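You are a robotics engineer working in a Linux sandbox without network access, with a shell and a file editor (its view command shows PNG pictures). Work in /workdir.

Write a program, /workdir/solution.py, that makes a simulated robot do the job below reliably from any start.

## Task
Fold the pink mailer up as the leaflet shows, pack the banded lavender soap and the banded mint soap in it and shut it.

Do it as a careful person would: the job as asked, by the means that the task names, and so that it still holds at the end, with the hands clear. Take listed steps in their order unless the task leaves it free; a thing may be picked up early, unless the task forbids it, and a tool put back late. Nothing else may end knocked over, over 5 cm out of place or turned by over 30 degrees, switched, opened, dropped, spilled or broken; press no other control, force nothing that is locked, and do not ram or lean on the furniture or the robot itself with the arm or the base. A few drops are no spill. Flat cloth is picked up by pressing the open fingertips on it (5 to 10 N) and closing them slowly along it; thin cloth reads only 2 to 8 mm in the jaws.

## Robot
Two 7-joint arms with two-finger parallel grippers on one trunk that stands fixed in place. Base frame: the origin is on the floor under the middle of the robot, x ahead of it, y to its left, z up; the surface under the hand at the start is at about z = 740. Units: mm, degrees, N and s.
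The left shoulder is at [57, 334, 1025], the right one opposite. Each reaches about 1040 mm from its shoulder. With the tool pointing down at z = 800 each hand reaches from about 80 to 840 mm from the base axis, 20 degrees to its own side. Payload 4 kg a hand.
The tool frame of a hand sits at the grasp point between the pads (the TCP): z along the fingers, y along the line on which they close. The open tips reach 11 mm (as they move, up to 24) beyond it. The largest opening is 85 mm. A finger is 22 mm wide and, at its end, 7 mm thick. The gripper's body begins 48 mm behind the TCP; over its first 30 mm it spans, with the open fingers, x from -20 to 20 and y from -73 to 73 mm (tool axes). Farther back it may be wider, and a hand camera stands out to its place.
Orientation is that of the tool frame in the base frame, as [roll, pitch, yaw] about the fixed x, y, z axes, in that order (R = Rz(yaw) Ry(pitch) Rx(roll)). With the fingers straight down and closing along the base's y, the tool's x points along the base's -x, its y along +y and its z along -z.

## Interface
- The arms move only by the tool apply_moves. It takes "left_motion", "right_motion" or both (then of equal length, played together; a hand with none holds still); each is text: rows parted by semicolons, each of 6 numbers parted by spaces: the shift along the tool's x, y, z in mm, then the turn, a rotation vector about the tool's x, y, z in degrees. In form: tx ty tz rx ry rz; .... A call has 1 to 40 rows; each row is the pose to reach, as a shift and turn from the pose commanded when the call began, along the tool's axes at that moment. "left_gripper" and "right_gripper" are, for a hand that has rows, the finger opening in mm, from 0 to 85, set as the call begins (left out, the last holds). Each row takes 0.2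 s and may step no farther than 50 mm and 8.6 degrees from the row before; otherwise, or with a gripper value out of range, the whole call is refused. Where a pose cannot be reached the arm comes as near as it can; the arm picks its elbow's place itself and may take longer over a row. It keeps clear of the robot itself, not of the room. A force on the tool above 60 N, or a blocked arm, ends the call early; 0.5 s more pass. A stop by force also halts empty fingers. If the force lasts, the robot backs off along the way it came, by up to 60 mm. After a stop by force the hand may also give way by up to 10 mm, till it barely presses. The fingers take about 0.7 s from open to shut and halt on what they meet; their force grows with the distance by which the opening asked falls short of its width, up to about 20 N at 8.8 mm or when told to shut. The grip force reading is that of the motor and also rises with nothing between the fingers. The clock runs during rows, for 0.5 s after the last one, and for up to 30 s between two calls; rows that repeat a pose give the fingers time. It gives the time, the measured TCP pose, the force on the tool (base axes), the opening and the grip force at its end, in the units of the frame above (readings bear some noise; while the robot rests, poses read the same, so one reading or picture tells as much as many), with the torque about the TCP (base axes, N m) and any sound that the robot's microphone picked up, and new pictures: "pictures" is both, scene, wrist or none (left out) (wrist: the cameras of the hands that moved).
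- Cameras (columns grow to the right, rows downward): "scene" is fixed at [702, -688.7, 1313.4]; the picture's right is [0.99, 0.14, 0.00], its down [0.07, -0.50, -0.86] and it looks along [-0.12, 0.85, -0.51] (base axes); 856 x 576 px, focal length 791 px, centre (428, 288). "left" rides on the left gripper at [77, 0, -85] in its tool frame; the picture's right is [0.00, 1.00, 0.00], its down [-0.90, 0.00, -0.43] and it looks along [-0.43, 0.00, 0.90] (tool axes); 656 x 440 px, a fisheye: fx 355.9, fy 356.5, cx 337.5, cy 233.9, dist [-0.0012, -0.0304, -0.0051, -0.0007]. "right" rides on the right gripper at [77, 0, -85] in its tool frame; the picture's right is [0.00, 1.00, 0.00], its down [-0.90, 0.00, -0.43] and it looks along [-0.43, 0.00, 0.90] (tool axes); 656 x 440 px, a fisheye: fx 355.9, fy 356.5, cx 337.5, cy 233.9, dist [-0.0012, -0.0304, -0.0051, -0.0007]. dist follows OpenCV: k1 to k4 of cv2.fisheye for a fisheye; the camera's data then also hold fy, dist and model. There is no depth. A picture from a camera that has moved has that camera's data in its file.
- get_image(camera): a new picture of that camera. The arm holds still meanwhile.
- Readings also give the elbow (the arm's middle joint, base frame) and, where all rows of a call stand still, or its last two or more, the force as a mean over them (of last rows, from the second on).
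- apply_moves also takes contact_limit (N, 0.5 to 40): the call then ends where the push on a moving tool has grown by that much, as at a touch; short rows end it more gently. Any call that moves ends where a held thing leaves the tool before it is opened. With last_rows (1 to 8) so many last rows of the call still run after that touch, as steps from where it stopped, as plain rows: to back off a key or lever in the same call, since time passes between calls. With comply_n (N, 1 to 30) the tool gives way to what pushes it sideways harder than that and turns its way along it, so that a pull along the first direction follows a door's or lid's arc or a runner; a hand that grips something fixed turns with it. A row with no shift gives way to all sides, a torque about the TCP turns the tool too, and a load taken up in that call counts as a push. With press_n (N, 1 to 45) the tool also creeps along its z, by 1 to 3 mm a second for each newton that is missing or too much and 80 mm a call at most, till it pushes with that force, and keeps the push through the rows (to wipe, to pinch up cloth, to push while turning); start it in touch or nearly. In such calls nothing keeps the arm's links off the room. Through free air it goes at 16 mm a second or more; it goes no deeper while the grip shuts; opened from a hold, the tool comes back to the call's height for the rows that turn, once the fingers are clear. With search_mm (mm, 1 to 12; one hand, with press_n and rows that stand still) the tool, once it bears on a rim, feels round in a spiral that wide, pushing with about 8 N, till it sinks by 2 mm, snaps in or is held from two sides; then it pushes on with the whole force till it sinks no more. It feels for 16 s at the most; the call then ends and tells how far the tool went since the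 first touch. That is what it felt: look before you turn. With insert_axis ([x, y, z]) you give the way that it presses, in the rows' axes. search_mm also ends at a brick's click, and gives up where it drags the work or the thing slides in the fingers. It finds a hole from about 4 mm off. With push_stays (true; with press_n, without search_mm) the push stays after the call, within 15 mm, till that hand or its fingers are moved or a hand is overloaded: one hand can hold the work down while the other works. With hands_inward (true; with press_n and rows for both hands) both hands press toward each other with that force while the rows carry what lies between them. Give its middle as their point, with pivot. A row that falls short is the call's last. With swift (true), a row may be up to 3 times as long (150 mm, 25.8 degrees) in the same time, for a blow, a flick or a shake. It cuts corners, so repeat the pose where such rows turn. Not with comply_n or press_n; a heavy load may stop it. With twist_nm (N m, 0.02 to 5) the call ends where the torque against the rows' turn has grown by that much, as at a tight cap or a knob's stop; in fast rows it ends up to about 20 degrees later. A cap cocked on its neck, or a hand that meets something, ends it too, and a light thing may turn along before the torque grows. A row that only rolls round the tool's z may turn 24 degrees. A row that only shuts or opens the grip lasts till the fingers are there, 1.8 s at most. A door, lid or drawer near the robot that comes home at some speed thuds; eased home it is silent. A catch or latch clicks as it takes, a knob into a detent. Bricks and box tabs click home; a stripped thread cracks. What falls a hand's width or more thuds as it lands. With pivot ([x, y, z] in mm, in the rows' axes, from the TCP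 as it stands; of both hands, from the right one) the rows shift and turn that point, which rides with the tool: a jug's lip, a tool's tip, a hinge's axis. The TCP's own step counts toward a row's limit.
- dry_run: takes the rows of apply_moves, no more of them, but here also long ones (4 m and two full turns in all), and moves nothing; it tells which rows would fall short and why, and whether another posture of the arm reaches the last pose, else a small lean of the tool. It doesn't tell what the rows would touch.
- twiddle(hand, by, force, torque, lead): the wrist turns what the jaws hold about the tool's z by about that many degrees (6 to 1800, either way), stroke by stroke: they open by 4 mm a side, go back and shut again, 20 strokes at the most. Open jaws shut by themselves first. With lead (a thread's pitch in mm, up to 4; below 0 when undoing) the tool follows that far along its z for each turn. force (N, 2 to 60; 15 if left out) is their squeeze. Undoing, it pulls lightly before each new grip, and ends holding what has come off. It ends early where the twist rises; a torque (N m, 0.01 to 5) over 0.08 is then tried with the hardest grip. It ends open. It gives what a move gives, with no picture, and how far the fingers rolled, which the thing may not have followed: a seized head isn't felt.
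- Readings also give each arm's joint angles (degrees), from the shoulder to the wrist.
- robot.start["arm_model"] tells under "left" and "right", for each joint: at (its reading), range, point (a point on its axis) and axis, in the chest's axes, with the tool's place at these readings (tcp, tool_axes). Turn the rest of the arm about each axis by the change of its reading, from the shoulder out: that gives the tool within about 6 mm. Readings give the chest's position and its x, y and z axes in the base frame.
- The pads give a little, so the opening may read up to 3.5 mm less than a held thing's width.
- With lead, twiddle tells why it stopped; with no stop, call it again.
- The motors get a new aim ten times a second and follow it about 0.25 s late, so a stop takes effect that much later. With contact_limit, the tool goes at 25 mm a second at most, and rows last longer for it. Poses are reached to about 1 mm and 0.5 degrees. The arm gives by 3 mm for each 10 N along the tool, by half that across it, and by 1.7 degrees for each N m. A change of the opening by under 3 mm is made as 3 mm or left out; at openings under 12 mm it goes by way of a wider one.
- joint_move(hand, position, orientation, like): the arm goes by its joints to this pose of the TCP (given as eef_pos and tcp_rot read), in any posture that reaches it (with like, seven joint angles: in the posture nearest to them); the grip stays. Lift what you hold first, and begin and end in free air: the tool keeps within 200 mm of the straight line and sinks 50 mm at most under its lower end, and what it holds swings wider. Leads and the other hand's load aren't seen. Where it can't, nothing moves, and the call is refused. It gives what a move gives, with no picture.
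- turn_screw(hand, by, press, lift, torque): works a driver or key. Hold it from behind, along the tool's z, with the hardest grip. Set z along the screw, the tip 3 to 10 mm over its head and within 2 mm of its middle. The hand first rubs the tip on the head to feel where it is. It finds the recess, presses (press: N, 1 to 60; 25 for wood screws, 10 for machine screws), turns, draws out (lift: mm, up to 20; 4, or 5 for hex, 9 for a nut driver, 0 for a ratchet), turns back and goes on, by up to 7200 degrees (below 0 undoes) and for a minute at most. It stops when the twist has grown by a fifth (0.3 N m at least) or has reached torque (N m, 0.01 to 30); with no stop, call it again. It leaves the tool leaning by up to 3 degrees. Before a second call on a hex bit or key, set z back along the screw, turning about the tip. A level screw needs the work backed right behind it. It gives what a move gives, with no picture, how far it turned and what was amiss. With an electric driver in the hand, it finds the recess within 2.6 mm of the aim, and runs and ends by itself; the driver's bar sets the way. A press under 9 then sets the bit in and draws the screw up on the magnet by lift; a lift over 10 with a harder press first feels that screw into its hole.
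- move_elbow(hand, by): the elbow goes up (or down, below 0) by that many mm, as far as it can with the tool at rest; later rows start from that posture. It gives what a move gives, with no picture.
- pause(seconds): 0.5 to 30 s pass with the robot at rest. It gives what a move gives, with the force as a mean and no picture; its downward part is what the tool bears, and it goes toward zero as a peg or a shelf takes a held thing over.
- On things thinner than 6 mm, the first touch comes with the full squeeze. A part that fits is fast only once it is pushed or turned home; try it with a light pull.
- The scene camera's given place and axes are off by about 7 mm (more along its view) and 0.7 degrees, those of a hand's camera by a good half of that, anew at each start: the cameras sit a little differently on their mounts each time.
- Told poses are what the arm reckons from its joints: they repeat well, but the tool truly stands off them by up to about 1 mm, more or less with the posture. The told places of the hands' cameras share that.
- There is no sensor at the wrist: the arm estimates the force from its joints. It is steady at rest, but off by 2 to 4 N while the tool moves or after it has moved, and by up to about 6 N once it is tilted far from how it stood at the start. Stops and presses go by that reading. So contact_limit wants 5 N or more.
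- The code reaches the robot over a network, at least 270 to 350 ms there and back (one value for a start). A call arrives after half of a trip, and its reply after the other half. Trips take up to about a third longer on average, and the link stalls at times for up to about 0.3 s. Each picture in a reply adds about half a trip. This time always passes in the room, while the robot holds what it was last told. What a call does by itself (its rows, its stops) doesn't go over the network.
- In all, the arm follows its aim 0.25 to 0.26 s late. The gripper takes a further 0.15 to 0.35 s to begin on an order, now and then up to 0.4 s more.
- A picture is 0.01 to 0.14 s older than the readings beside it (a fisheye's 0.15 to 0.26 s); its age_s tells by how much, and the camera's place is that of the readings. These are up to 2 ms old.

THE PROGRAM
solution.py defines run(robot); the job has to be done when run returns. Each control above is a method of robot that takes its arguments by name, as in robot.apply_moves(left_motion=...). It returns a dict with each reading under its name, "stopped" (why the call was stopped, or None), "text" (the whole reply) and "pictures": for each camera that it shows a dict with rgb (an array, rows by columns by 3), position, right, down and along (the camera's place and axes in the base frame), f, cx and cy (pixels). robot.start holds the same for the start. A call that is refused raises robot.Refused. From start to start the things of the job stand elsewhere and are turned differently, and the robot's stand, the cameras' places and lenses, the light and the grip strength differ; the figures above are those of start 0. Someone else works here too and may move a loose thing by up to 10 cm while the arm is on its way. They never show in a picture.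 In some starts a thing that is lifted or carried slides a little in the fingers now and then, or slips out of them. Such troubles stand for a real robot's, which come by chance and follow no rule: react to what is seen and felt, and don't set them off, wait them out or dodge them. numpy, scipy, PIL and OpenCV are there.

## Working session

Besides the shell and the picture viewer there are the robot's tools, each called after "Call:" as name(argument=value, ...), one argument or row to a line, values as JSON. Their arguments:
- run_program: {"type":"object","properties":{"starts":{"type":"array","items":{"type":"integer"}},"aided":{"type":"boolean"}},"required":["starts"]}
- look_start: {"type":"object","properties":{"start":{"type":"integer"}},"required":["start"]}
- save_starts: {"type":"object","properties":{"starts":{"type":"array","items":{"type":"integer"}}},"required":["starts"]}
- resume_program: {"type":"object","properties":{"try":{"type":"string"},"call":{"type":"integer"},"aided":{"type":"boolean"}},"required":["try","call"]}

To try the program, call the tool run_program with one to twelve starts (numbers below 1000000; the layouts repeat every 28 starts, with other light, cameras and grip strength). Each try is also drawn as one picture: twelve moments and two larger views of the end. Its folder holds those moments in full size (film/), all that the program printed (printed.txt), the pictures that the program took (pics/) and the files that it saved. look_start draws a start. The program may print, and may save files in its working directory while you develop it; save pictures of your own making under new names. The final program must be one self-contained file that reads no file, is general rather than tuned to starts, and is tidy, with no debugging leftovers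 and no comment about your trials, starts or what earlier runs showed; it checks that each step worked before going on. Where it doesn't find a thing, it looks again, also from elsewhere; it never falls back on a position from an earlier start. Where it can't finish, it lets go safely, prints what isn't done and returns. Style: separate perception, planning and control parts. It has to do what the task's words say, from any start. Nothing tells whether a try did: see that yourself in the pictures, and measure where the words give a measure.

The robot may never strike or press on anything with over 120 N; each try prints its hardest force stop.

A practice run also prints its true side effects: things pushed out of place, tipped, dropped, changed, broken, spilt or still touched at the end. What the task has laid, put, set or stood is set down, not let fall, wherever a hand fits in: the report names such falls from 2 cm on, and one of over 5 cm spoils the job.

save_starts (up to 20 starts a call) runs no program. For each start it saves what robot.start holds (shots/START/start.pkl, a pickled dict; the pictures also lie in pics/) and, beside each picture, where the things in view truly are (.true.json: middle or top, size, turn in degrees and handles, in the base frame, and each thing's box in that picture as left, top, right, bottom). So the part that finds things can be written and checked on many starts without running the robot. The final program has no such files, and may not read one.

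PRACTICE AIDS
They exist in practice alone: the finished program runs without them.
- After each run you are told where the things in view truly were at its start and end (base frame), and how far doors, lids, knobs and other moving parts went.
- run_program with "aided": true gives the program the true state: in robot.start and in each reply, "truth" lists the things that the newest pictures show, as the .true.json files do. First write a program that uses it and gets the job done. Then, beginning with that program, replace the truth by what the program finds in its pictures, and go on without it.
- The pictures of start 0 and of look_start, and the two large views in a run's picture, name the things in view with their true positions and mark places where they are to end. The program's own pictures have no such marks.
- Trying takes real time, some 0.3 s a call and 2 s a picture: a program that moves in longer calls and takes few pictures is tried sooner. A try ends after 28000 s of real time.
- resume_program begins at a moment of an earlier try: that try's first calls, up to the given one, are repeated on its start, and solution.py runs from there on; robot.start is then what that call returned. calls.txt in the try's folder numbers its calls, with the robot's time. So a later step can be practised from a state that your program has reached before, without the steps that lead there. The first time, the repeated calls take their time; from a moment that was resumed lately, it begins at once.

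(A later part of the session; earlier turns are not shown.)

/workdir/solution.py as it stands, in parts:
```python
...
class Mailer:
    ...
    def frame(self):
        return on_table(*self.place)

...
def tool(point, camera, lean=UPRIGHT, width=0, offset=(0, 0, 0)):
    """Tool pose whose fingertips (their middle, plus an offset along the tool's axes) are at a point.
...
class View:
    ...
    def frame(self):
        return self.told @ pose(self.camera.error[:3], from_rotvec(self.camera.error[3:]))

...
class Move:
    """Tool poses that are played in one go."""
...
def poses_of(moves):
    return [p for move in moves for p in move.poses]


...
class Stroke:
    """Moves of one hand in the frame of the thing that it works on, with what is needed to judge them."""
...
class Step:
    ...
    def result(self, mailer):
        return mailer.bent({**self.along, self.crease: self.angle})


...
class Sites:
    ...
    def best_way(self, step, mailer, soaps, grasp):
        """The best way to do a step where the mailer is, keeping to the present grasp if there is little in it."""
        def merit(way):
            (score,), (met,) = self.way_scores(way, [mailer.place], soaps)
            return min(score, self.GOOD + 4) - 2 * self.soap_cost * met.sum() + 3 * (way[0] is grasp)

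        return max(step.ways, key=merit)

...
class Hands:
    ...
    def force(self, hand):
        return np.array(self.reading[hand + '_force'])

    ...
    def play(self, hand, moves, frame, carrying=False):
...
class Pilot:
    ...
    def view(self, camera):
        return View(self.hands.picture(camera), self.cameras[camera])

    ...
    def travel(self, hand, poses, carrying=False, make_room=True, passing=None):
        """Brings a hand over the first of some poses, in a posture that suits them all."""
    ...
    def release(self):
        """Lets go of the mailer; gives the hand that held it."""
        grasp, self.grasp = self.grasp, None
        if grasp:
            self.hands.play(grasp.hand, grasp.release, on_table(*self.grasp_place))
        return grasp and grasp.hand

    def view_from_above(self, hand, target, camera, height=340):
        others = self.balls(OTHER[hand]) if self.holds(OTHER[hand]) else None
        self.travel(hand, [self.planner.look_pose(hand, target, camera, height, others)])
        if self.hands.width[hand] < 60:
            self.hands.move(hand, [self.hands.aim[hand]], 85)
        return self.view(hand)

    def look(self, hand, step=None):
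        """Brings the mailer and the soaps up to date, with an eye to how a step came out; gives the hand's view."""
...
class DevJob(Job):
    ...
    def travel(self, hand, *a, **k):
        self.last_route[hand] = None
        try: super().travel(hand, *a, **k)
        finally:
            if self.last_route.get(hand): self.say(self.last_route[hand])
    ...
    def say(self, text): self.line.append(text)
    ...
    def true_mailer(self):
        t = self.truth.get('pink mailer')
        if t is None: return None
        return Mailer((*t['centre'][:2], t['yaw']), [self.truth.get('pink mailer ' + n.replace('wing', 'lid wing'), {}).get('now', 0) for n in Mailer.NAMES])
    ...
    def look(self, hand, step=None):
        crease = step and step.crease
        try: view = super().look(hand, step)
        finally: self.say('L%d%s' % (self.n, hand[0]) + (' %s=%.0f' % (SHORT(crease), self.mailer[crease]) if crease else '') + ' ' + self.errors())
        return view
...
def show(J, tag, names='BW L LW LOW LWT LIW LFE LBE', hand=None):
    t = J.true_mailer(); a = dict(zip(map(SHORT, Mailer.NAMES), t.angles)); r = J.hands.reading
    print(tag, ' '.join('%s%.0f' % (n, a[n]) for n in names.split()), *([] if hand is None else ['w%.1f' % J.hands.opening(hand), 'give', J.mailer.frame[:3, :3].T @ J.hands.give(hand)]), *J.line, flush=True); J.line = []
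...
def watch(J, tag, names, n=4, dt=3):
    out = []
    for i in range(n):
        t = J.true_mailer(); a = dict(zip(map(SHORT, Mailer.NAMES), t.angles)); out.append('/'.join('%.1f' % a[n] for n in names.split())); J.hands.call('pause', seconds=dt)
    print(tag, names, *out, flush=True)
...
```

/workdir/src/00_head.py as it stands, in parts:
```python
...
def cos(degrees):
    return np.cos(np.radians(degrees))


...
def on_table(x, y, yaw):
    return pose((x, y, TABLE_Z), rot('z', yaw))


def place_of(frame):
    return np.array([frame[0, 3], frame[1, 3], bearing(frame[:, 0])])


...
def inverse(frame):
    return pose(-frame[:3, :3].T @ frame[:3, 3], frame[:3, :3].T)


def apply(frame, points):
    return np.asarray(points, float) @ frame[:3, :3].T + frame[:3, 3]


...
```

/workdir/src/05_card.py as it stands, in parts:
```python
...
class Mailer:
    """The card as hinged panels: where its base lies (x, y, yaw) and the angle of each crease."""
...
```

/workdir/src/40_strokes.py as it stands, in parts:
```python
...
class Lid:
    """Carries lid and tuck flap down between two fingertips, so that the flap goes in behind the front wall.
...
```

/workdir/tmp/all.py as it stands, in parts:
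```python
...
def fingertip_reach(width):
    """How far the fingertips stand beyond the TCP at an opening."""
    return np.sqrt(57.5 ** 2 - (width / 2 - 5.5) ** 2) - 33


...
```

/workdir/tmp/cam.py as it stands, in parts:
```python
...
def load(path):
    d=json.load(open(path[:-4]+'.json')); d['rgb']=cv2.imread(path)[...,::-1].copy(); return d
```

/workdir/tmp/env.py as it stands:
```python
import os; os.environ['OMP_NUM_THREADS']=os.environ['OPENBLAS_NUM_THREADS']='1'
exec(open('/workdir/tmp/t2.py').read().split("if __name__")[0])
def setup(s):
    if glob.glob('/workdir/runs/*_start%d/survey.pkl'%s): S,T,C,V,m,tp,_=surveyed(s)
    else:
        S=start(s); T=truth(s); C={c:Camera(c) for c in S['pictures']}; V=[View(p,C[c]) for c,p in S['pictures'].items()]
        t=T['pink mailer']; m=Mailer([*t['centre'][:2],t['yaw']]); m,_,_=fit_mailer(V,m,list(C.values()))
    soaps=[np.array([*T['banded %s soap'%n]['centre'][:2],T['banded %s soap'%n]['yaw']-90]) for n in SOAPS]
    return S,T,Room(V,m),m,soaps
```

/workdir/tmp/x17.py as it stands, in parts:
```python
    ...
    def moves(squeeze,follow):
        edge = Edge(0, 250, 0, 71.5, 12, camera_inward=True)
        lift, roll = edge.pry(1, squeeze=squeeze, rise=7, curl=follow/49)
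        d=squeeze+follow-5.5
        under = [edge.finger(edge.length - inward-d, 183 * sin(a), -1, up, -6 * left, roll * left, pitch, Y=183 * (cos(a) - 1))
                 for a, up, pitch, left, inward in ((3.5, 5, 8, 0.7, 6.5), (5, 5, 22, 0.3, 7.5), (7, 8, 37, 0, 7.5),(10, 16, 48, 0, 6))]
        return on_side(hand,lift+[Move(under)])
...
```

View /workdir/tmp/a.png

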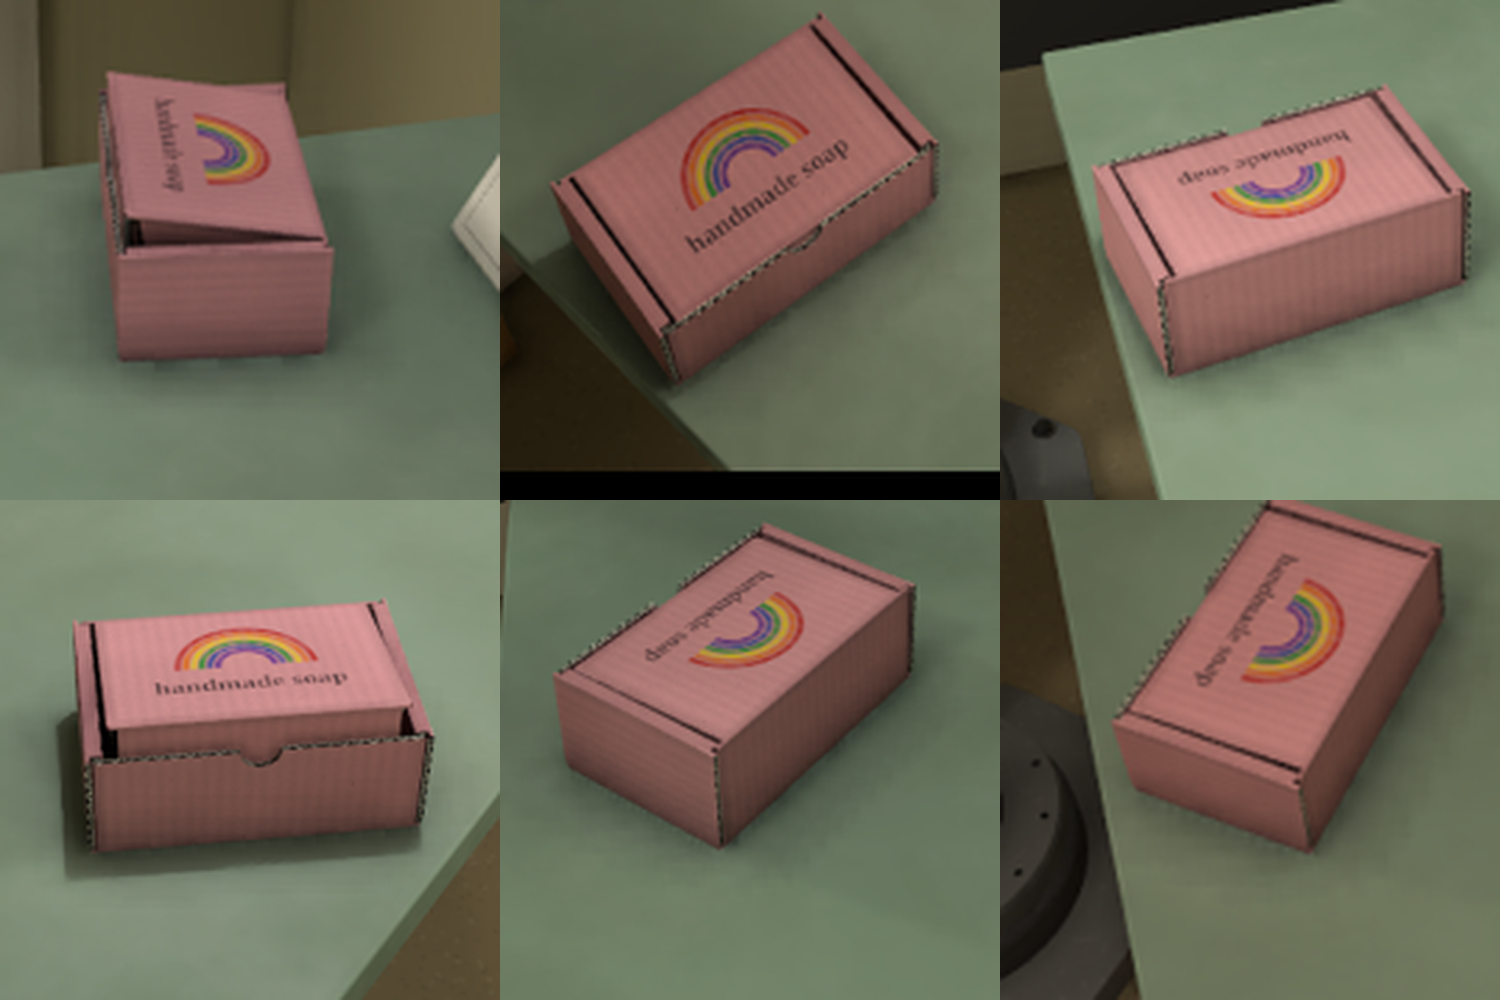

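```bash
cd /workdir && for r in 082_start342 081_start351 081_start360; do grep -h "\] lid:" runs/*_${r#*_}/printed.txt | cut -c1-400; done; ls runs | tr '\n' ' '; grep -l "Lid(" runs/*/solution.py | head -3; for r in $(grep -l "def experiment" runs/*/solution.py | xargs grep -l "Lid(" | xargs -n1 dirname); do if sed -n '/^def experiment/,$p' $r/solution.py | grep -q -i "lid"; then echo "=== $r"; cut -c1-220 $r/printed.txt | tail -22; fi; done | head -150
```

```text
[437 1206s] lid: STOP[438] stopped in row 2 (right hand): the held thing left the tool; the comma L443l  S443l STOP[452] stopped in row 5 (left hand): the held thing left the tool; the comman L457l L=93 
[444 1222s] lid: STOP[445] stopped in row 2 (right hand): the held thing left the tool; the comma L450l  S450l STOP[456] stopped in row 5 (left hand): the held thing left the tool; the comman L464l L=89 
[535 1432s] lid: STOP[536] stopped in row 2 (right hand): the held thing left the tool; the comma L541l  S541l STOP[547] stopped in row 5 (left hand): the held thing left the tool; the comman L555l L=88 
003_start2 004_start2 005_start2 006_start2 007_start2 008_start2 009_start10 010_start10 011_start10 012_start10 013_start10 014_start22 015_start22 016_start22 017_start22 018_start22 019_start22 020_start22 021_start22 022_start22 023_start22 024_start22 025_start22 026_start22 027_start22 028_start22 029_start22 030_start22 031_start22 032_start22 033_start22 034_start22 036_start0 036_start24 037_start13 037_start19 037_start2 037_start20 037_start21 037_start26 037_start27 037_start9 038_start0 038_start22 039_start22 040_start22 041_start22 042_start0 042_start22 043_start0 044_start0 045_start237 045_start245 046_start245 047_start245 048_start245 049_start245 050_start245 051_start245 052_start245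 053_start245 054_start245 055_start245 056_start282 056_start289 056_start299 056_start304 057_start304 058_start304 059_start299 060_start299 061_start299 062_start299 063_start299 064_start299 065_start299 066_start299 067_start311 067_start327 068_start327 069_start327 070_start327 071_start323 071_start332 072_start323 073_start332 074_start332 075_start332 076_start332 077_start332 078_start345 078_start362 079_start345 080_start345 081_start351 081_start360 082_start342 082_start355 083_start383 083_start385 084_start387 084_start411 runs/030_start22/solution.py
runs/031_start22/solution.py
runs/032_start22/solution.py
=== runs/040_start22
s4 moved(-0.9 0.2 0.55) (-1.5 0.5 0.3)w12 (-1.2 -0.2 0.3)0.2/0.5/0.0 (0.1 -0.1 0.5)0.0/0.2/0.0
s7 moved(-0.3 1.1 -0.86) (-3.3 0.6 0.4)w12 (-2.5 0.9 0.0)0.4/0.7/0.0 (0.0 0.1 0.9)0.0/0.4/0.0
s10 moved(0.0 0.6 -1.50) (-1.7 0.9 0.6)w13 (-2.4 0.8 0.0)0.6/0.7/0.0 (-0.0 -0.4 0.3)0.0/0.4/0.0
s7r9 moved(0.3 0.3 -2.32) (-3.6 0.9 0.3)w12 (-2.4 1.7 -0.6)0.8/1.0/0.1 (0.4 0.1 0.4)0.0/0.1/0.1
e4 moved(-0.6 -0.3 -1.78) rtl-5(j-0 r-1) (-0.3 3.6 2.0)w12 (-0.8 2.9 1.6)1.0/1.2/0.1
e7 moved(-0.3 -0.8 0.11) rtl-4(j1 r-1) (-1.1 5.0 2.4)w12 (-1.2 3.7 1.4)1.0/1.5/0.1
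s4 moved(-0.3 -3.0 0.03) (-2.5 0.4 0.2)w12 (-3.2 0.8 -0.4)0.9/0.9/0.1 (-0.5 -0.1 0.4)3.8/2.5/0.1
s7 moved(0.2 0.5 -1.04) (-3.4 0.5 0.3)w12 (-3.8 1.2 -0.6)0.9/0.9/0.4 (0.1 0.1 0.3)0.0/-0.0/0.4
s4 moved(0.6 0.4 -1.32) (-2.3 0.6 0.2)w12 (-3.5 1.3 -0.6)0.9/0.9/0.3 (-0.2 0.4 0.4)0.0/-0.0/0.3
FW78 BW0 L-0 TF0 LOW0 LWT-0 LIW-0 LFE-8 LBE0 LW0 ROW0 RWT-0 RIW-0 RFE-8 RBE0 RW0
calls 180 sim 388 real 487
=== runs/041_start22
A (-2.0 0.2) (-3.6 -0.1)1.0/1.0 (-1.3 1.2)4.3/2.6 turned -2.5
B (-2.4 0.2) (-4.7 -0.6)0.9/0.9 (-1.0 0.1)4.4/2.9 turned -2.1
C (-2.2 0.3) (-3.5 -0.6)0.9/0.9 (-0.9 0.1)4.4/2.8 turned -0.9
A (-2.6 0.5) (-3.7 -0.2)1.0/0.9 (-1.1 2.2)4.6/3.3 turned -2.2
B (-2.4 0.4) (-3.7 0.4)1.0/1.0 (-0.6 1.3)4.6/2.9 turned -2.5
C (-2.7 0.3) (-3.9 -0.3)1.1/0.9 (-1.2 0.2)4.6/3.0 turned -0.8
A (-2.7 0.4) (-4.0 0.2)1.1/1.0 (-1.7 1.3)4.5/3.2 turned -2.1
B rtl5(r7) (-2.7 0.2) (-4.0 0.3)1.1/0.9 (-1.4 1.2)4.5/2.8 turned -2.4
C rtl5(r7) (-2.6 0.5) (-3.8 0.2)1.0/1.0 (-0.9 0.9)4.6/3.1 turned -0.9
FW81 BW0 L-0 TF0 LOW0 LWT-0 LIW0 LFE-8 LBE0 LW0 ROW0 RWT-0 RIW-0 RFE-8 RBE0 RW0
calls 178 sim 396 real 481
=== runs/043_start0
[ 16.6  69.6  13.8  26.5 -12.8  84.7  70. ] [-4.5, 5.6, 23.9]
L79r e(0.6 0.5 0.5) 1:(3.9 0.7 0.8)w13 0.0/-0.0/0.0 y-99 2:(4.4 1.1 -0.2)w12 0.7/1.0/0.2 y-99 3:(-2.2 -1.0 1.3)w12 0.0/0.1/0.2 y-98 4:(0.2 -0.8 0.4)w12 0.0/0.1/0.2 y-98 5:(-0.4 -0.3 0.3)w12 0.0/0.1/0.2 y-98 6:(-0.1 -0.8 
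FW80 BW0 L-0 TF0 LOW0 LWT-0 LIW-0 LFE-4 LBE0 LW0 ROW0 RWT-0 RIW0 RFE-4 RBE0 RW0
calls 108 sim 234 real 94
=== runs/044_start0
step 40 (4.0 0.9 0.7) (2.6 0.5 0.2)0.7/0.8 (-0.4 -0.1 0.9)4.6/3.1 turned 2.7
step 4 rtr-7(j-5 r10) (4.1 0.6 0.6) (3.0 0.7 -0.1)0.7/0.8 (-0.2 -0.1 -0.1)4.5/3.1 turned 2.5
step 40 rtr-30(j-15 r10 sh-3)
Traceback (most recent call last):
  File "solution.py", line 2024, in run
    try: experiment(job) if 'experiment' in globals() else job.run()
         ~~~~~~~~~~^^^^^
  File "solution.py", line 2042, in experiment
    J.travel(hand, [F @ p for p in poses_of(moves)])
    ~~~~~~~~^^^^^^^^^^^^^^^^^^^^^^^^^^^^^^^^^^^^^^^^
  File "solution.py", line 1968, in travel
    try: super().travel(hand, *a, **k)
         ~~~~~~~~~~~~~~^^^^^^^^^^^^^^^
  File "solution.py", line 1610, in travel
    raise Trouble(f'the {hand} arm has no free way')
<run_path>.Trouble: the right arm has no free way

FW80 BW0 L-0 TF0 LOW0 LWT-0 LIW-0 LFE-4 LBE0 LW0 ROW0 RWT-0 RIW0 RFE-4 RBE0 RW0
calls 109 sim 261 real 151
=== runs/057_start304
force 6 F 4 step 16 turned 1 of 32 slip [2.7 0.4 0. ] t 1.7
force 6 F 4 step 16 turned -2 of -32 slip [-9.5 -0.9  0. ] t 1.6
    shift -50 slip [ 5.  20.8  0. ] turn -4
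    shift 50 slip [ -6.5 -22.5   0. ] turn 4
force 30 F 16 step 16 turned 5 of 32 slip [0.9 2.  0. ] t 1.6
force 30 F 16 step 16 turned 0 of -32 slip [0. 0. 0.] t 1.7
    shift -50 slip [ 3.8 19.6  0. ] turn -3
    shift 50 slip [ -8.1 -16.6   0. ] turn -1
force 16 F 8 step 3 turned 4 of 32 slip [2.6 2.4 0. ] t 3.2
force 16 F 8 step 3 turned -1 of -32 slip [ 0.3 -1.1  0. ] t 3.2
    shift -50 slip [ 2.2 11.9  0. ] turn -2
    shift 50 slip [ -6.4 -11.7   0. ] turn 2
force 3 F 4 step 16 turned 0 of 32 slip [ 1.6 -1.5  0. ] t 1.6
force 3 F 4 step 16 turned -1 of -32 slip [-4.5  0.3  0. ] t 1.7
    shift -50 slip [ 4.9 18.2  0. ] turn -3
    shift 50 slip [ -7.1 -25.8   0. ] turn 3
force 16 F 9 step 45 turned 5 of 32 slip [2.7 2.1 0. ] t 1.8
force 16 F 9 step 45 turned -1 of -32 slip [1.  0.8 0. ] t 1.6
    shift -50 slip [ 3.5 14.8  0. ] turn -4
    shift 50 slip [ -7.6 -24.9   0. ] turn 2
FW0 BW0 L-0 TF-0 LOW-0 LWT1 LIW0 LFE0 LBE1 LW0 ROW-0 RWT0 RIW0 RFE0 RBE0 RW0
calls 70 sim 159 real 152 {'apply_moves': [50, 96]}
=== runs/058_start304
x120 lean0 r10 laps2 F8: turned 13 slip [1. 9.] t 3.2; turned -14 slip [-4. -3.] t 3.2; shift slip [ 5. 14.] turn -2; shift slip [ -7. -26.] turn 3;
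x120 lean0 r20 laps1 F11: turned 12 slip [-3.  9.] t 2.0; turned -9 slip [-3. -1.] t 2.0; shift slip [6. 9.] turn -4; shift slip [-4. -9.] turn 2;
x120 lean0 r5 laps3 F9: turned 17 slip [-0.  5.] t 4.4; turned -16 slip [-4. -2.] t 4.5; shift slip [ 5. 16.] turn -2; shift slip [ -7. -21.] turn 3;
x92 lean0 r0 laps0 F9: turned 11 slip [2. 2.] t 1.6; turned -8 slip [0. 1.] t 1.6; shift slip [ 6. 24.] turn -2; shift slip [ -9. -21.] turn 3;
x92 lean0 r10 laps2 F10: turned 15 slip [-0.  5.] t 3.2; turned -16 slip [1. 0.] t 3.2; shift slip [ 9. 26.] turn -2; shift slip [ -8. -22.] turn 3;
x210 lean0 r0 laps0 F9: turned 4 slip [1. 1.] t 1.6; turned -3 slip [-1.  0.] t 1.6; shift slip [ 6. 23.] turn -3; shift slip [-11. -15.] turn 5;
x210 lean0 r10 laps2 F9: turned 10 slip [-1.  2.] t 3.2; turned -10 slip [-5. -7.] t 3.2; shift slip [11. 22.] turn -3; shift slip [-14.  -9.] turn 6;
G80r rtr-9(j-8)
Traceback (most recent call last):
  File "solution.py", line 2164, in run
    try: experiment(job) if 'experiment' in globals() else job.run()
         ~~~~~~~~~~^^^^^
  File "solution.py", line 2203, in experiment
    H.move(hand,[shifted(pose(c,rot('z',s*angle*u))@pose(-c)@now,radius*sin(360*laps*u),radius*(1-cos(360*laps*u))) for u in np.linspace(0,1,max(5,6*laps+1))[1:]],step=25)
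    ~~~~~~^^^^^^^^^^^^^^^^^^^^^^^^^^^^^^^^^^^^^^^^^^^^^^^^^^^^^^^^^^^^^^^^^^^^^^^^^^^^^^^^^^^^^^^^^^^^^^^^^^^^^^^^^^^^^^^^^^^^^^^^^^^^^^^^^^^^^^^^^^^^^^^^^^^^^^^^^^^^^^^^^
  File "solution.py", line 1646, in move
    raise Trouble(f'the {hand} hand fell short of a pose')
<run_path>.Trouble: the right hand fell short of a pose

FW0 BW0 L0 TF-0 LOW-0 LWT0 LIW0 LFE0 LBE0 LW0 ROW-0 RWT0 RIW0 RFE0 RBE0 RW0
calls 85 sim 198 real 184 {'apply_moves': [62, 123], 'joint_move': [3, 10]}
=== runs/059_start299
G108l L118r e(0.9 0.0 0.5) slidel [ 408. -341.  -89.]>[ 380. -360.  -90.] L123r e(1.1 0.2 0.1) G125l L131r e(1.4 1.3 0.2)
steps  h0.0 x-3.4 g[ 2.5 -0.   0.5] F[3. 0. 1.]| h0.9 x-3.4 g[-0.3  0.   0. ] F[-1.  1. -1.]| h0.9 x-7.8 g[ 0.5 -0.1  0.1] F[ 3.  1. -0.]| h1.0 x-7.8 g[-0.3 -0.1  0.1] F[ 3.  1. -1.]   end h0.7 
old  h0.5 x-4.4 g[1.8 0.4 0.7] F[3. 1. 1.]| h1.1 x-4.4 g[ 0.7 -0.1  0.5] F[ 1.  0. -1.]| h0.5 x-8.8 g[-1.2  0.3  1. ] F[-1.  1. -0.]   end h0.5 
one  h0.9 x-8.8 g[0.3 0.6 0.4] F[-1.  1. -2.]   end h0.7 
follow  h0.3 x-12.3 g[ 0.3 -0.4  0.4] F[-1. -0. -0.]   end h0.3 
low  h0.0 x0.0 g[3.2 0.5 2.1] F[4. 3. 1.]| h4.3 x-4.4 g[1.8 1.  1.6] F[3. 3. 0.]| h2.0 x-4.4 g[0.8 0.3 1.4] F[1. 2. 0.]| h0.5 x-8.8 g[0.6 0.1 0.6] F[-0.  1. -1.]   end h0.5 
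high  h0.8 x-4.4 g[1.9 0.1 0.7] F[ 3. -0. -2.]| h1.0 x-4.4 g[ 0.2  0.3 -0.1] F[-0.  3. -2.]| h0.0 x-4.4 g[ 0.7 -0.  -0.3] F[ 3.  1. -1.]| h0.0 x-8.8 g[-0.3 -0.5 -0.5] F[-0.  0. -1.]   end h0.0 
[ 381. -364.  -77.]
FW80 BW0 L-0 TF0 LOW0 LWT-0 LIW-0 LFE-5 LBE0 LW0 ROW0 RWT0 RIW0 RFE-5 RBE0 RW0
calls 161 sim 406 real 169 {'apply_moves': [47, 121], 'joint_move': [2, 29]}
=== runs/060_start299
Traceback (most recent call last):
  File "solution.py", line 2164, in run
    try: experiment(job) if 'experiment' in globals() else job.run()
         ~~~~~~~~~~^^^^^
  File "solution.py", line 2229, in experiment
    print('place',tplace(),J.mailer.place)
                  ~~~~~~^^
  File "solution.py", line 2211, in tplace
    b=np.array(J.truth['pink mailer']['centre'][:2]); f=np.array(J.truth['pink mailer tuck flap']['centre'][:2]); return np.r_[b,bearing(f-b)-90]
               ~~~~~~~^^^^^^^^^^^^^^^
KeyError: 'pink mailer'

calls 131 sim 340 real 0 {}
=== runs/061_start299
Traceback (most recent call last):
  File "solution.py", line 2164, in run
    try: experiment(job) if 'experiment' in globals() else job.run()
         ~~~~~~~~~~^^^^^
  File "solution.py", line 2229, in experiment
    print('place',tplace(),J.mailer.place)
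                  ~~~~~~^^
  File "solution.py", line 2211, in tplace
    b=np.array(J.truth['pink mailer']['centre'][:2]); f=np.array(J.truth['pink mailer tuck flap']['centre'][:2]); return np.r_[b,bearing(f-b)-90]
                                                                 ~~~~~~~^^^^^^^^^^^^^^^^^^^^^^^^^
KeyError: 'pink mailer tuck flap'

FW81 BW0 L0 TF0 LOW0 LWT-0 LIW0 LFE-5 LBE0 LW0 ROW0 RWT0 RIW0 RFE-5 RBE0 RW0
calls 132 sim 340 real 2 {}
=== runs/062_start299
['pink mailer', 'banded lavender soap', 'pink mailer inside', 'banded mint soap', 'pink mailer front wall', 'pink mailer back wall', 'pink mailer right outer wall', 'pink mailer left outer wall', 'pink mailer right front
place [ 381. -361.  -90.] [ 382.2 -362.2  -89.8]
hold [-2.7, 3.6, 16.1] [ 1.2 -2.6 14.3]
push  h0.0 x-2.0 g[ 2.4 -0.   0.7] F[4. 0. 0.]| h0.0 x-3.0 g[2.1 0.1 0.7] F[ 4.  1. -1.]| h0.0 x-3.0 g[2.  0.1 0.7] F[ 4.  1. -0.]| h0.0 x-6.9 g[1.8 0.2 0.8] F[ 3. -0. -0.]   end h0.0 
old  h0.0 x-2.0 g[2.9 0.  0.5] F[3. 1. 1.]| h1.3 x-5.0 g[1.  0.  0.1] F[ 3.  1. -1.]| h0.7 x-8.0 g[-0.3  0.2  0.2] F[-0.  2. -1.]   end h0.7 
follow  h1.9 x-5.9 g[ 1.1  1.1 -0.2] F[ 4.  1. -1.]| h0.1 x-10.0 g[ 0.8  0.2 -0.1] F[ 3.  2. -1.]   end h0.1 
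follow1  h0.8 x-15.2 g[ 0.5  0.1 -0.3] F[-0.  3.  1.]   end h0.8 
hold [-4.0, 9.3, 23.4] [ 1.7 -2.9 21. ]
push  h0.5 x-1.9 g[3.1 0.2 0.8] F[ 2. -1.  0.]| h0.5 x-1.9 g[3.  0.2 0.8] F[ 2. -1.  0.]| h0.5 x-1.9 g[3.  0.3 0.8] F[ 2. -1.  0.]| h0.3 x-6.0 g[3.5 0.3 0.7] F[ 3.  0. -1.]   end h0.1 
old  h0.3 x0.0 g[ 4.5 -0.4  0.5] F[4. 1. 1.]| h5.5 x-1.9 g[3.7 0.3 0.1] F[ 3.  2. -0.]| h16.4 x-8.2 g[ 0.6 -0.2 -0.1] F[ 0. -1. -2.]   end h0.1 
follow  h3.4 x-5.1 g[1.9 0.7 0.8] F[ 2.  2. -1.]| h3.4 x-8.2 g[2.6 1.  1. ] F[ 4.  2. -2.]   end h1.5 
follow1  h16.1 x-14.8 g[ 0.5 -0.   0.7] F[ 2.  1. -1.]   end h-0.1
[ 381.  -366.   -71.3]
FW80 BW0 L-0 TF0 LOW0 LWT-0 LIW0 LFE-5 LBE0 LW0 ROW0 RWT0 RIW0 RFE-5 RBE0 RW0
calls 173 sim 422 real 91 {'apply_moves': [39, 70], 'joint_move': [1, 13]}
```

```bash
cd /workdir && for r in runs/02[5-9]_start22 runs/03[0-2]_start22; do echo "== $r $(wc -l < $r/printed.txt)"; tail -9 $r/printed.txt | cut -c1-150; done; cat > tmp/t14.py <<'E'
exec(open('/workdir/tmp/env.py').read())
np.set_printoptions(precision=1,suppress=True,linewidth=200)
L=Lid(180,30)
for m in L.moves[2:]:
    for p in m.poses[::2]+m.poses[-1:]:
        o=apply(p,[(11*cos(180),s*22,fingertip_reach(44)) for s in (-1,1)]); o=o[o[:,1].argsort()]; print(o[0,1:],o[1,1:],end=' | ')
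    print()
E
python tmp/t14.py
```

```text
== runs/025_start22 22
*set [38] t=147 R e(-0.2,0.9,8.6) F(2.8,-2.5,20.2) w3 | 490,39,742 y-90 t0 BW=65 FW=87 LBE=-1 LFE=-6 RBE=-1 RFE=-6
*ear [50] t=180 R e(0.0,-0.3,0.3) F(0.3,-0.8,1.9) w0 | 491,39,741 y-90 t0 BW=72 FW=85 LBE=-1 LFE=-6 RBE=139 RFE=-6
rel [52] t=184 R e(1.0,0.2,-0.3) F(0.1,1.9,2.4) w0 | 491,39,741 y-90 t0 BW=68 FW=85 LBE=-1 LFE=-6 RBE=74 RFE=-6
*ear [55] t=190 R e(-0.2,0.3,-0.0) F(1.5,1.1,3.0) w0 | 491,39,741 y-90 t0 BW=68 FW=73 LBE=-1 LFE=-6 RBE=74 RFE=149
rel [57] t=194 R e(-0.4,-0.5,0.4) F(-0.4,1.3,1.2) w0 | 491,39,741 y-90 t0 BW=68 FW=71 LBE=-1 LFE=-6 RBE=74 RFE=80
*ear [68] t=217 L e(0.4,-0.4,0.1) F(-0.1,-1.8,1.5) w0 | 491,39,741 y-90 t0 BW=67 FW=71 LBE=136 LFE=-6 RBE=74 RFE=80
rel [70] t=221 L e(-0.0,0.0,0.1) F(0.3,-1.4,-0.2) w0 | 491,39,741 y-90 t0 BW=67 FW=72 LBE=70 LFE=-6 RBE=74 RFE=80
*ear [73] t=229 L e(-0.1,0.2,-0.1) F(1.1,0.8,-0.2) w0 | 492,39,741 y-90 t0 BW=67 FW=68 LBE=70 LFE=157 RBE=74 RFE=80
rel [75] t=232 L e(-1.0,0.0,0.0) F(0.1,-0.3,-0.6) w0 | 492,39,741 y-90 t0 BW=67 FW=68 LBE=70 LFE=86 RBE=74 RFE=79
== runs/026_start22 7
push [2] t=117 R e(0.5,4.8,3.1) F(7.4,11.8,14.7) w0 | 393,84,741 y-84 t0 BW=145 FW=85 LBE=-18 LFE=-6 LIW=1 LWT=-1 RBE=-18
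dwelt [3] t=117 R e(0.5,4.8,3.1) F(7.4,11.8,14.7) w0 | 392,84,741 y-84 t0 BW=150 FW=82 LBE=-37 LFE=-6 LIW=1 LWT=-1 RBE=-37
rel [5] t=142 R e(-1.7,-3.6,-8.1) F(0.7,-0.2,2.2) w0 | 392,84,742 y-84 t0 BW=90 FW=82 LBE=-19 LFE=-6 LIW=1 LWT=-1 RBE=-19
push [8] t=148 R e(-0.2,1.5,1.5) F(4.8,7.2,13.9) w0 | 392,84,741 y-84 t0 BW=149 FW=82 LBE=-29 LFE=-6 LIW=1 LWT=-1 L=2 RBE=-29
rel [10] t=153 R e(-1.9,-4.3,-6.3) F(3.8,0.6,2.8) w0 | 392,84,742 y-84 t0 BW=90 FW=82 LBE=-19 LFE=-6 LIW=1 LWT=-1 RBE=-19
push [13] t=159 R e(-0.3,4.6,11.6) F(9.1,8.1,29.7) w0 | 392,84,741 y-84 t0 BW=151 FW=81 LBE=-36 LFE=-6 LIW=1 LWT=-1 L=-1 RBE=-36
rel [15] t=164 R e(-1.9,-3.7,-7.2) F(1.7,1.4,2.5) w0 | 392,84,742 y-84 t0 BW=90 FW=77 LBE=-20 LFE=-6 LIW=1 LWT=-1 RBE=-20
== runs/027_start22 44
open [94] t=328 R e(0.2,-0.6,1.2) F(0.9,1.2,2.2) w44 | 511,30,742 y-90 t0 BW=76 FW=90 LBE=84 LFE=86 LIW=69 LOW=50 LWT=31 RBE=88 RFE=89 RIW=3 ROW=86 RW
*90 [96] t=330 R e(-1.1,-0.2,2.4) F(2.1,0.6,4.6) w45 | 511,30,742 y-90 t0 BW=77 FW=90 LBE=84 LFE=86 LIW=69 LOW=50 LWT=31 RBE=95 RFE=90 RIW=17 ROW=90 R
*down [98] t=333 R e(-0.8,-0.1,1.7) F(-0.5,0.0,4.6) w45 | 511,30,742 y-90 t0 BW=77 FW=90 LBE=84 LFE=86 LIW=69 LOW=50 LWT=31 RBE=94 RFE=90 RIW=82 ROW=9
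shut [100] t=335 R e(0.1,-0.1,1.0) F(-1.0,-0.5,1.5) w28 | 511,30,742 y-90 t0 BW=77 FW=90 LBE=84 LFE=86 LIW=69 LOW=50 LWT=31 RBE=89 RFE=89 RIW=102 ROW=
  (left the tool)
shut [103] t=339 R e(-0.4,-0.1,0.5) F(-1.6,0.0,2.7) w17 | 511,28,742 y-90 t0 BW=78 FW=90 LBE=84 LFE=86 LIW=69 LOW=50 LWT=31 RBE=90 RFE=90 RIW=115 ROW=
*shut [105] t=341 R e(0.4,-0.2,0.0) F(0.0,0.6,2.0) w9 | 511,29,742 y-90 t0 BW=79 FW=90 LBE=84 LFE=86 LIW=69 LOW=50 LWT=31 RBE=90 RFE=90 RIW=122 ROW=90
open [107] t=343 R e(-0.3,0.0,0.0) F(-0.1,0.9,2.8) w24 | 510,28,742 y-90 t0 BW=79 FW=90 LBE=84 LFE=86 LIW=69 LOW=50 LWT=31 RBE=90 RFE=90 RIW=118 ROW=9
end [109] t=345 R e(0.8,0.1,-0.3) F(0.2,3.2,1.2) w24 | 511,28,742 y-90 t0 BW=79? FW=89 LBE=84 LFE=86 LIW=69 LOW=50 LWT=31 RBE=84 RFE=86 RIW=69 ROW=51 
== runs/028_start22 17
*down [22] t=341 R e(0.5,0.2,-0.1) F(-0.7,2.6,2.2) w45 | 511,30,741 y-90 t0 RBE=91 RIW=56 RWT=88
shut [24] t=343 R e(0.8,0.2,0.0) F(2.1,1.4,1.0) w27 | 511,30,741 y-90 t0 RIW=71 RWT=90
  (left the tool)
shut [27] t=346 R e(-0.9,0.1,1.4) F(0.2,1.6,5.3) w17 | 510,28,742 y-90 t0 RBE=90 RIW=96 ROW=90 RWT=75
*shut [29] t=349 R e(0.6,0.6,1.3) F(2.5,1.5,8.6) w10 | 511,28,742 y-90 t0 RIW=111 RWT=69
push [31] t=351 R e(0.5,0.6,5.3) F(4.2,-0.7,16.5) w10 | 511,29,742 y-90 t0 
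push [33] t=353 R e(0.5,0.6,8.9) F(5.3,-2.7,23.5) w10 | 511,29,742 y-90 t0 RIW=108 RWT=72
open [35] t=356 R e(0.3,0.8,8.6) F(-1.5,1.7,2.6) w24 | 510,28,742 y-90 t0 RIW=106 RWT=73
end [37] t=358 R e(-1.2,-0.7,-1.3) F(-0.3,2.7,-0.6) w24 | 510,28,742 y-90 t0 
== runs/029_start22 9
  TEXT ['heard: click, click']
seat [3] t=361 R e(-0.3,-0.4,2.8) F(0.7,-2.0,6.0) w0 | 511,28,742 y-90 t0 FW=90 LBE=84 LFE=86 LIW=69 LOW=50 LWT=31 RBE=90 RFE=90 RIW=98 RLW=1 ROW=90 R
seat [5] t=363 R e(-0.4,-0.3,4.7) F(0.9,-2.4,9.9) w0 | 511,28,742 y-90 t0 
seat [7] t=365 R e(-0.7,-0.3,6.7) F(1.0,-2.9,11.7) w0 | 511,28,742 y-90 t0 
*seat [9] t=366 R e(-1.4,-0.2,8.6) F(1.3,-3.7,15.4) w0 | 511,28,742 y-90 t0 
seat [11] t=368 R e(-1.5,-0.2,10.4) F(1.3,-3.9,18.5) w0 | 511,28,742 y-90 t0 RIW=97 RWT=83
seat [13] t=370 R e(-1.6,-0.3,11.7) F(1.7,-4.7,21.7) w0 | 511,28,742 y-90 t0 RIW=91 RWT=89
rel [15] t=372 R e(0.8,-0.1,-0.4) F(-0.6,2.6,-2.3) w0 | 510,28,742 y-90 t0 
look [17] t=376 L e(-2.3,1.8,0.4) F(-3.7,0.5,0.6) w3 R e(4.7,2.9,12.9) F(8.7,-2.9,20.8) w0 | 513,32,742 y-88 t0 BW=88 L=16? RLW=-9
== runs/030_start22 13
  route left 17 1 [ -3.  21. -15.  79.   5.  81.  78.]
under [20] t=281 L e(-0.1,0.0,0.4) w12 | 512,16 y-90 t3
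*down [24] t=291 L e(0.1,0.0,0.7) w44 | 511,16 y-90 t3
*shut [27] t=294 L e(4.3,-0.2,0.3) w4 | 510,21 y-90 t4 BW=83 FW=86 LBE=85 LOW=-1
open [29] t=298 L e(7.8,0.8,0.9) w24 | 511,16 y-90 t3 LOW=-3
*seat [33] t=304 L e(-0.1,0.4,0.8) w0 | 511,16 y-90 t3 FW=87 LFE=85 LOW=-1
rel [35] t=305 L e(0.1,-0.5,0.1) w0 | 512,17 y-90 t3 LOW=-3
  route left 20 1 [ 58.  25.  75.  87. -39.  91. -72.]
TROUBLE the left hand found nothing to press on
== runs/031_start22 40
  soap at [30.  0. 12.] 0.0 0
  route right 21 1 [ 11.  38.  15.  91. -29.  34.  40.]
grip [92] t=420 R e(0.0,-0.3,-0.3) w50 | 514,29 y-90 t0
lift [94] t=421 R e(0.8,-0.2,0.0) w50 | 514,29 y-90 t0
  route left 20 1 [ 2.  4. 15. 90. -1. 86. 13.]
  route right 16 2 [ 64.  22.  30.  88. -12.  46. -35.]
*set [102] t=440 R e(-1.0,1.1,9.5) w50 | 514,29 y-90 t0
out [105] t=446 R e(-0.5,0.3,0.5) w60 | 514,29 y-90 t0
  soap at [-31.   3.  12.] -1.0 0
== runs/032_start22 22
  STOP stopped in row 25 (left hand): the held thing left the tool; the comma
*tuck [40] t=553 R e(-1.4,-0.4,0.6) w8 | 540,29 y-76 t0 L=11 TF=86
rel [44] t=558 R e(-0.2,-0.1,-2.1) w30 | 540,29 y-76 t0 BW=91 L=1 TF=50
*straddle [47] t=564 R e(2.4,1.1,1.9) w50 | 540,29 y-76 t0 L=18 TF=94
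half [49] t=567 R e(1.0,-0.9,-1.5) w50 | 540,29 y-76 t0 L=40 TF=89
*in [51] t=570 R e(2.1,-1.3,-2.2) w50 | 540,29 y-76 t0 L=59 TF=91
free [53] t=573 R e(2.1,-1.6,-2.4) w50 | 540,29 y-76 t0 L=63 TF=84
*shut [56] t=591 R e(2.2,-1.1,-2.9) w49 | 544,32 y-72 t0 L=80 TF=76
rel [58] t=594 R e(0.9,-0.0,-1.8) w48 | 546,33 y-71 t0 BW=89 L=49 TF=53
[ 14.4 157.1] [ 58.4 157.1] | [ 14.4 157.1] [ 58.4 157.1] | 
[ -8.8 142.4] [ 35.2 142.4] | [-19.6 126.6] [ 24.2 130. ] | [-27.1 109. ] [ 15.8 118.4] | [-33.  93.] [  8.2 108.3] | [-36.6  76.9] [ 2.1 97.8] | [-37.3  68.8] [-0.1 92.2] | 
[-40.8  75.7] [-0.  92.2] | [-45.7  88.4] [-1.7 88.4] | [-45.7  88.4] [-1.7 88.4] | 
[-47.4  83.4] [-3.4 83.4] | [-49.4  73.2] [-5.4 73.2] | [-49.8  64.9] [-5.8 64.9] | [-49.8  64.9] [-5.8 64.9] | 
[-49.8  68. ] [-5.8 68. ] | [-49.3  74.2] [-5.3 74.2] | [-45.7  88.4] [-1.7 88.4] | [-45.7 148.4] [ -1.7 148.4] | 
```

```bash
cd /workdir && cat > tmp/t15.py <<'E'
exec(open('/workdir/tmp/env.py').read())
import pickle
np.set_printoptions(precision=1,suppress=True,linewidth=200)
for n in (387,342,411,385,351,360,311,282):
    d=sorted(glob.glob('runs/*_start%d'%n))[-1]; fs=sorted(glob.glob(d+'/state_*.pkl'))
    if len(fs)<2: continue
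    a,b=[pickle.load(open(f,'rb')) for f in fs[-2:]]
    m=Mailer(a['place'],a['angles'])
    print(n,a['place'],'moved',place_of(inverse(on_table(*a['place']))@on_table(*b['place'])),{k:round(m[k]) for k in ('front wall','back wall','lid','tuck flap','left wing','right wing')},a['packed'])
E
python tmp/t15.py; for r in runs/03[3-4]_start22 runs/05[3-5]_start245; do echo "== $r"; tail -12 $r/printed.txt | cut -c1-170; done
```

```text
387 [501.5 180.3 -98.2] moved [ 0.   6.9 -1.7] {'front wall': 95, 'back wall': 89, 'lid': 0, 'tuck flap': 57, 'left wing': 98, 'right wing': 102} {'lavender': array([48.1, 24.2]), 'mint': array([-37.6, -20.9])}
342 [525.  -30.  -91.9] moved [-0.   6.5  0.1] {'front wall': 90, 'back wall': 89, 'lid': -1, 'tuck flap': 57, 'left wing': 98, 'right wing': 103} {'lavender': array([34.9, 22.1]), 'mint': array([-27.1,  27. ])}
411 [ 526.5 -297.1 -100.5] moved [0.3 6.9 1.9] {'front wall': 87, 'back wall': 89, 'lid': -1, 'tuck flap': 58, 'left wing': 98, 'right wing': 101} {'lavender': array([-42. , -25.9]), 'mint': array([ 24.8, -15.9])}
385 [500.4 330.1 -81.8] moved [ 0.4  5.6 -0.3] {'front wall': 91, 'back wall': 89, 'lid': -1, 'tuck flap': 55, 'left wing': 92, 'right wing': 102} {'lavender': array([ 35.7, -26.8]), 'mint': array([-41.9,  30.9])}
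351 [523.4   2.1 -89.7] moved [-0.6  5.2  0.2] {'front wall': 89, 'back wall': 89, 'lid': -1, 'tuck flap': 54, 'left wing': 99, 'right wing': 102} {'lavender': array([41.8, 27. ]), 'mint': array([-31.7,  30.4])}
360 [540.6 -51.6 -85.3] moved [-0.9  4.4 -0.1] {'front wall': 91, 'back wall': 88, 'lid': 0, 'tuck flap': 57, 'left wing': 99, 'right wing': 102} {'lavender': array([37.3, 27.8]), 'mint': array([-27.6, -19.5])}
311 [522.   -6.3 -90.3] moved [-1.5  4.4 -0.1] {'front wall': 90, 'back wall': 89, 'lid': 0, 'tuck flap': 57, 'left wing': 99, 'right wing': 103} {'lavender': array([29.9, 26.5]), 'mint': array([-29.2,  36.5])}
282 [488.9 235.2 -99.1] moved [-0.9  4.6 -0.8] {'front wall': 89, 'back wall': 88, 'lid': 0, 'tuck flap': 56, 'left wing': 103, 'right wing': 102} {'lavender': array([36.7, 17.9]), 'mint': array([-25.2,  23.6])}
== runs/033_start22
start [2] t=560 L e(-1.8,-2.6,-7.0) w40 | 540,29 y-76 t0 BW=91 FW=90 LBE=90 LFE=90 LIW=88 LLW=102 LOW=90 LWT=91 RLW=102 RWT=92 TF=50
held [7] t=566 L e(-1.4,-2.2,9.9) w42 | 540,28 y-76 t0 RIW=87
straddle [10] t=573 R e(-0.1,-1.1,2.0) w48 | 540,28 y-76 t0 L=16 TF=98
half [12] t=575 R e(-0.3,-1.6,0.8) w48 | 541,28 y-76 t0 L=44 ROW=90 TF=108
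in [14] t=578 R e(0.9,-2.0,0.7) w48 | 541,28 y-76 t0 L=63 TF=112
free [16] t=582 R e(0.4,-0.0,3.5) w48 | 541,28 y-76 t0 L=65 TF=105
shut [19] t=600 R e(-0.1,-0.3,0.4) w48 | 541,28 y-76 t0 L=91 TF=88
rel [21] t=604 R e(0.3,0.2,-0.2) w48 | 542,27 y-76 t0
  STOP stopped in row 2 (left hand): the held thing left the tool; the comman
end [26] t=619 L e(0.4,0.1,-0.1) w39 | 542,27 y-76 t0
== runs/034_start22
held [36] t=536 R e(-1.0,0.9,9.0) w41 | 515,28 y-91 t0
  route left 11 1 [ -8.  40.   0.  60. -43.  89. -77.]
max [42] t=555 L e(-0.5,-1.2,0.4) w0 | 515,30 y-90 t0 BW=87 LLW=172 L=-7
rel [44] t=560 L e(0.1,0.1,0.0) w0 | 515,30 y-90 t0 BW=89 LLW=102 L=-1
  route left 16 1 [-14.  43. -60.  61.  12.  76.  57.]
*down [50] t=575 L e(0.6,0.7,1.4) w71 | 516,30 y-90 t0 BW=91 L=14 TF=86
*astride [52] t=577 L e(-1.4,0.2,1.3) w44 | 516,30 y-90 t0 L=7 TF=108
*in [54] t=580 L e(0.3,-0.5,1.8) w45 | 517,30 y-91 t0 L=65 TF=115
free [56] t=583 L e(0.0,1.4,0.8) w44 | 517,30 y-91 t0 LIW=89 LWT=90 L=68 TF=104
shut [59] t=596 L e(0.2,0.7,0.9) w44 | 517,30 y-91 t0 L=91 TF=88
rel [61] t=600 L e(0.3,0.3,-0.6) w44 | 517,30 y-91 t0
end [65] t=624 L e(0.1,0.6,-0.7) w44 | 517,30 y-91 t0
== runs/053_start245
[215 672s] left outer wall: G217r L225l e(0.7 -0.3 0.1) BW85/76 slider [406. 329. -94.]>[500. 330. -80.] L230l e(0.2 -0.3 -0.3) BW85/76 S230l STOP[246] stopped in row 4 (
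Trouble in folding the left outer wall: stopped in row 9 (left hand): the force on the tool passed its limit at 60 N (the readings are from after the stop); the commanded
[252 764s] left outer wall: L262l LOW=1 e(0.2 -0.3 -0.3) FW90/80 LOW1/23 LWT0/33 LIW0/66 LBE85/77
Trouble in folding the left outer wall: the mailer doesn't look as it should
[264 793s] left outer wall: L274l LOW=1 e(0.2 -0.3 -0.3) FW90/80 LOW1/23 LWT0/33 LIW0/66 LBE85/77
Trouble in folding the left outer wall: the mailer doesn't look as it should
   =False BW78 L-0 FW80 LOW23 LWT33 LIW66 LBE77 LFE82
FW80 BW78 L-0 TF1 LOW23 LWT33 LIW66 LFE82 LBE77 LW0 ROW0 RWT-0 RIW-0 RFE82 RBE88 RW0
calls 274 sim 816 real 306 {'apply_moves': [41, 135], 'joint_move': [2, 10]}
== runs/054_start245
  m3 BW85 FW90 LOW50 LWT33 LIW70 LBE87 LFE86 w44.4 give [0.2 0.  0.4]
  m4 BW85 FW90 LOW83 LWT33 LIW78 LBE88 LFE89 w44.4 give [ 0.1 -0.1  0.1]
  m5 BW85 FW90 LOW90 LWT33 LIW97 LBE90 LFE90 w44.9 give [0.1 0.8 1.4]
  m6 BW85 FW90 LOW90 LWT33 LIW113 LBE90 LFE90 w24.4 give [-0.7  0.6  1.1]
  m7 BW85 FW90 LOW90 LWT33 LIW122 LBE90 LFE90 w9.2 give [-0.7  0.5  0.4]
  m8 BW85 FW90 LOW90 LWT33 LIW114 LBE90 LFE90 w24.4 give [-0.2 -0.3  0.3]
  m9 BW82 FW90 LOW51 LWT33 LIW71 LBE87 LFE86 w23.9 give [-0.5 -0.7 -0.5]
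L309l LOW=49 e(1.1 0.3 -0.3)
Trouble in folding the left outer wall: it stands at 49 degrees
   =False BW82 L1 FW90 LOW51 LWT33 LIW71 LBE87 LFE86
FW90 BW82 L1 TF1 LOW51 LWT33 LIW71 LFE86 LBE87 LW1 ROW0 RWT-0 RIW-0 RFE82 RBE88 RW0
calls 309 sim 901 real 569 {'apply_moves': [67, 171], 'joint_move': [9, 61]}
== runs/055_start245
Trouble in folding the left outer wall: it stands at 50 degrees
  m5 BW84 FW90 LOW89 LWT33 LIW97 LBE89 LFE89 w44.9 give [-1.1 -0.1  0.3] [283 838s] left outer wall: L286l LOW=50 e(0.4 -0.9 -0.9) FW90/80 LFE90/82 G286r L295l e(0.7 -0.6
  m6 BW85 FW90 LOW90 LWT33 LIW113 LBE90 LFE90 w23.2 give [-1.2 -0.1  0.5] F[ 1.  2. -1.]
  m7 BW85 FW90 LOW90 LWT33 LIW121 LBE90 LFE90 w9.2 give [-0.7  0.1  0.1] F[-0.  1. -0.]
  m8 BW85 FW90 LOW90 LWT33 LIW120 LBE90 LFE90 w9.2 give [-0.5 -0.  13.3] F[-1. -6. 29.]
  m9 BW85 FW90 LOW90 LWT33 LIW114 LBE90 LFE90 w24.4 give [-0.5  0.7 12.5] F[ 3. -1. -1.]
  m10 BW84 FW90 LOW51 LWT33 LIW72 LBE87 LFE86 w23.9 give [ 0.4 -0.3  0.2] F[ 2.  0. -0.]
L313l LOW=50 e(0.9 -0.6 -0.1)
Trouble in folding the left outer wall: it stands at 50 degrees
   =False BW84 L1 FW90 LOW51 LWT33 LIW72 LBE87 LFE86
FW90 BW84 L1 TF1 LOW51 LWT33 LIW72 LFE86 LBE87 LW1 ROW0 RWT-0 RIW-0 RFE82 RBE88 RW0
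calls 313 sim 908 real 583 {'apply_moves': [70, 176], 'joint_move': [10, 63]}
```

```bash
cd /workdir && cat > tmp/e_lid.py <<'E'
N='L TF FW BW LW RW'
def where(J):
    t=J.true_mailer(); return place_of(inverse(J.mailer.frame)@t.frame)
def tell(J,tag,hand):
    J.say('at%s F%s'%(where(J),(J.mailer.frame[:3,:3].T@J.hands.force(hand)).round())); show(J,tag,N,hand)
def peek(J,hand,tag):
    for y,h in ((70,200),(40,240)):
        try:
            J.view_from_above(hand,apply(J.mailer.frame,(0,y,0))[:2],J.mailer.place[2]+90,h); print(tag,'pic',len(J.pics),J.n,inverse(J.mailer.frame)[:3]@J.hands.aim[hand][:,3],flush=True)
        except Trouble as t: print('peek',t)
    J.view('scene')
def repress(J,hand,dwell,z=60,y=-30):
    at=lambda z: tool((0,y,z),-90)
    s=Stroke(hand,[Move([at(130)],0),Move([at(90),at(75),at(z)],settle=2,step=10),Move([at(z)],dwell=dwell),Move([at(68),at(74),at(82),at(130)],step=10)]); F=J.mailer.frame
    J.travel(hand,[F@p for p in poses_of(s.moves)])
    for i,m in enumerate(s.moves): J.hands.play(hand,[m],F); tell(J,'re%d'%i,hand)
    watch(J,'after',N,3,1)
def experiment(J):
    step=J.recipe.lid[-1]; J.release(); J.look('left')
    _,stroke=J.sites.best_way(step,J.mailer,[],None); hand=stroke.hand; F=J.mailer.frame
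    print('way',[s for _,s in step.ways].index(stroke),hand,'at',where(J))
    J.travel(hand,[F@p for p in poses_of(stroke.moves)]+[F@stroke.path[-1]])
    for i,m in enumerate(stroke.moves):
        J.hands.play(hand,[m],F); tell(J,'m%d'%i,hand)
    watch(J,'after',N,3,1)
    J.mailer=step.result(J.mailer); peek(J,hand,'first')
    repress(J,hand,1); peek(J,hand,'second')
    if J.true_mailer()['lid']<88: repress(J,hand,25); peek(J,hand,'third')
E
./mk runs/084_start387/state_495.pkl tmp/e_lid.py && python -c "import ast;ast.parse(open('solution.py').read())"
```

```text
(no output)
```

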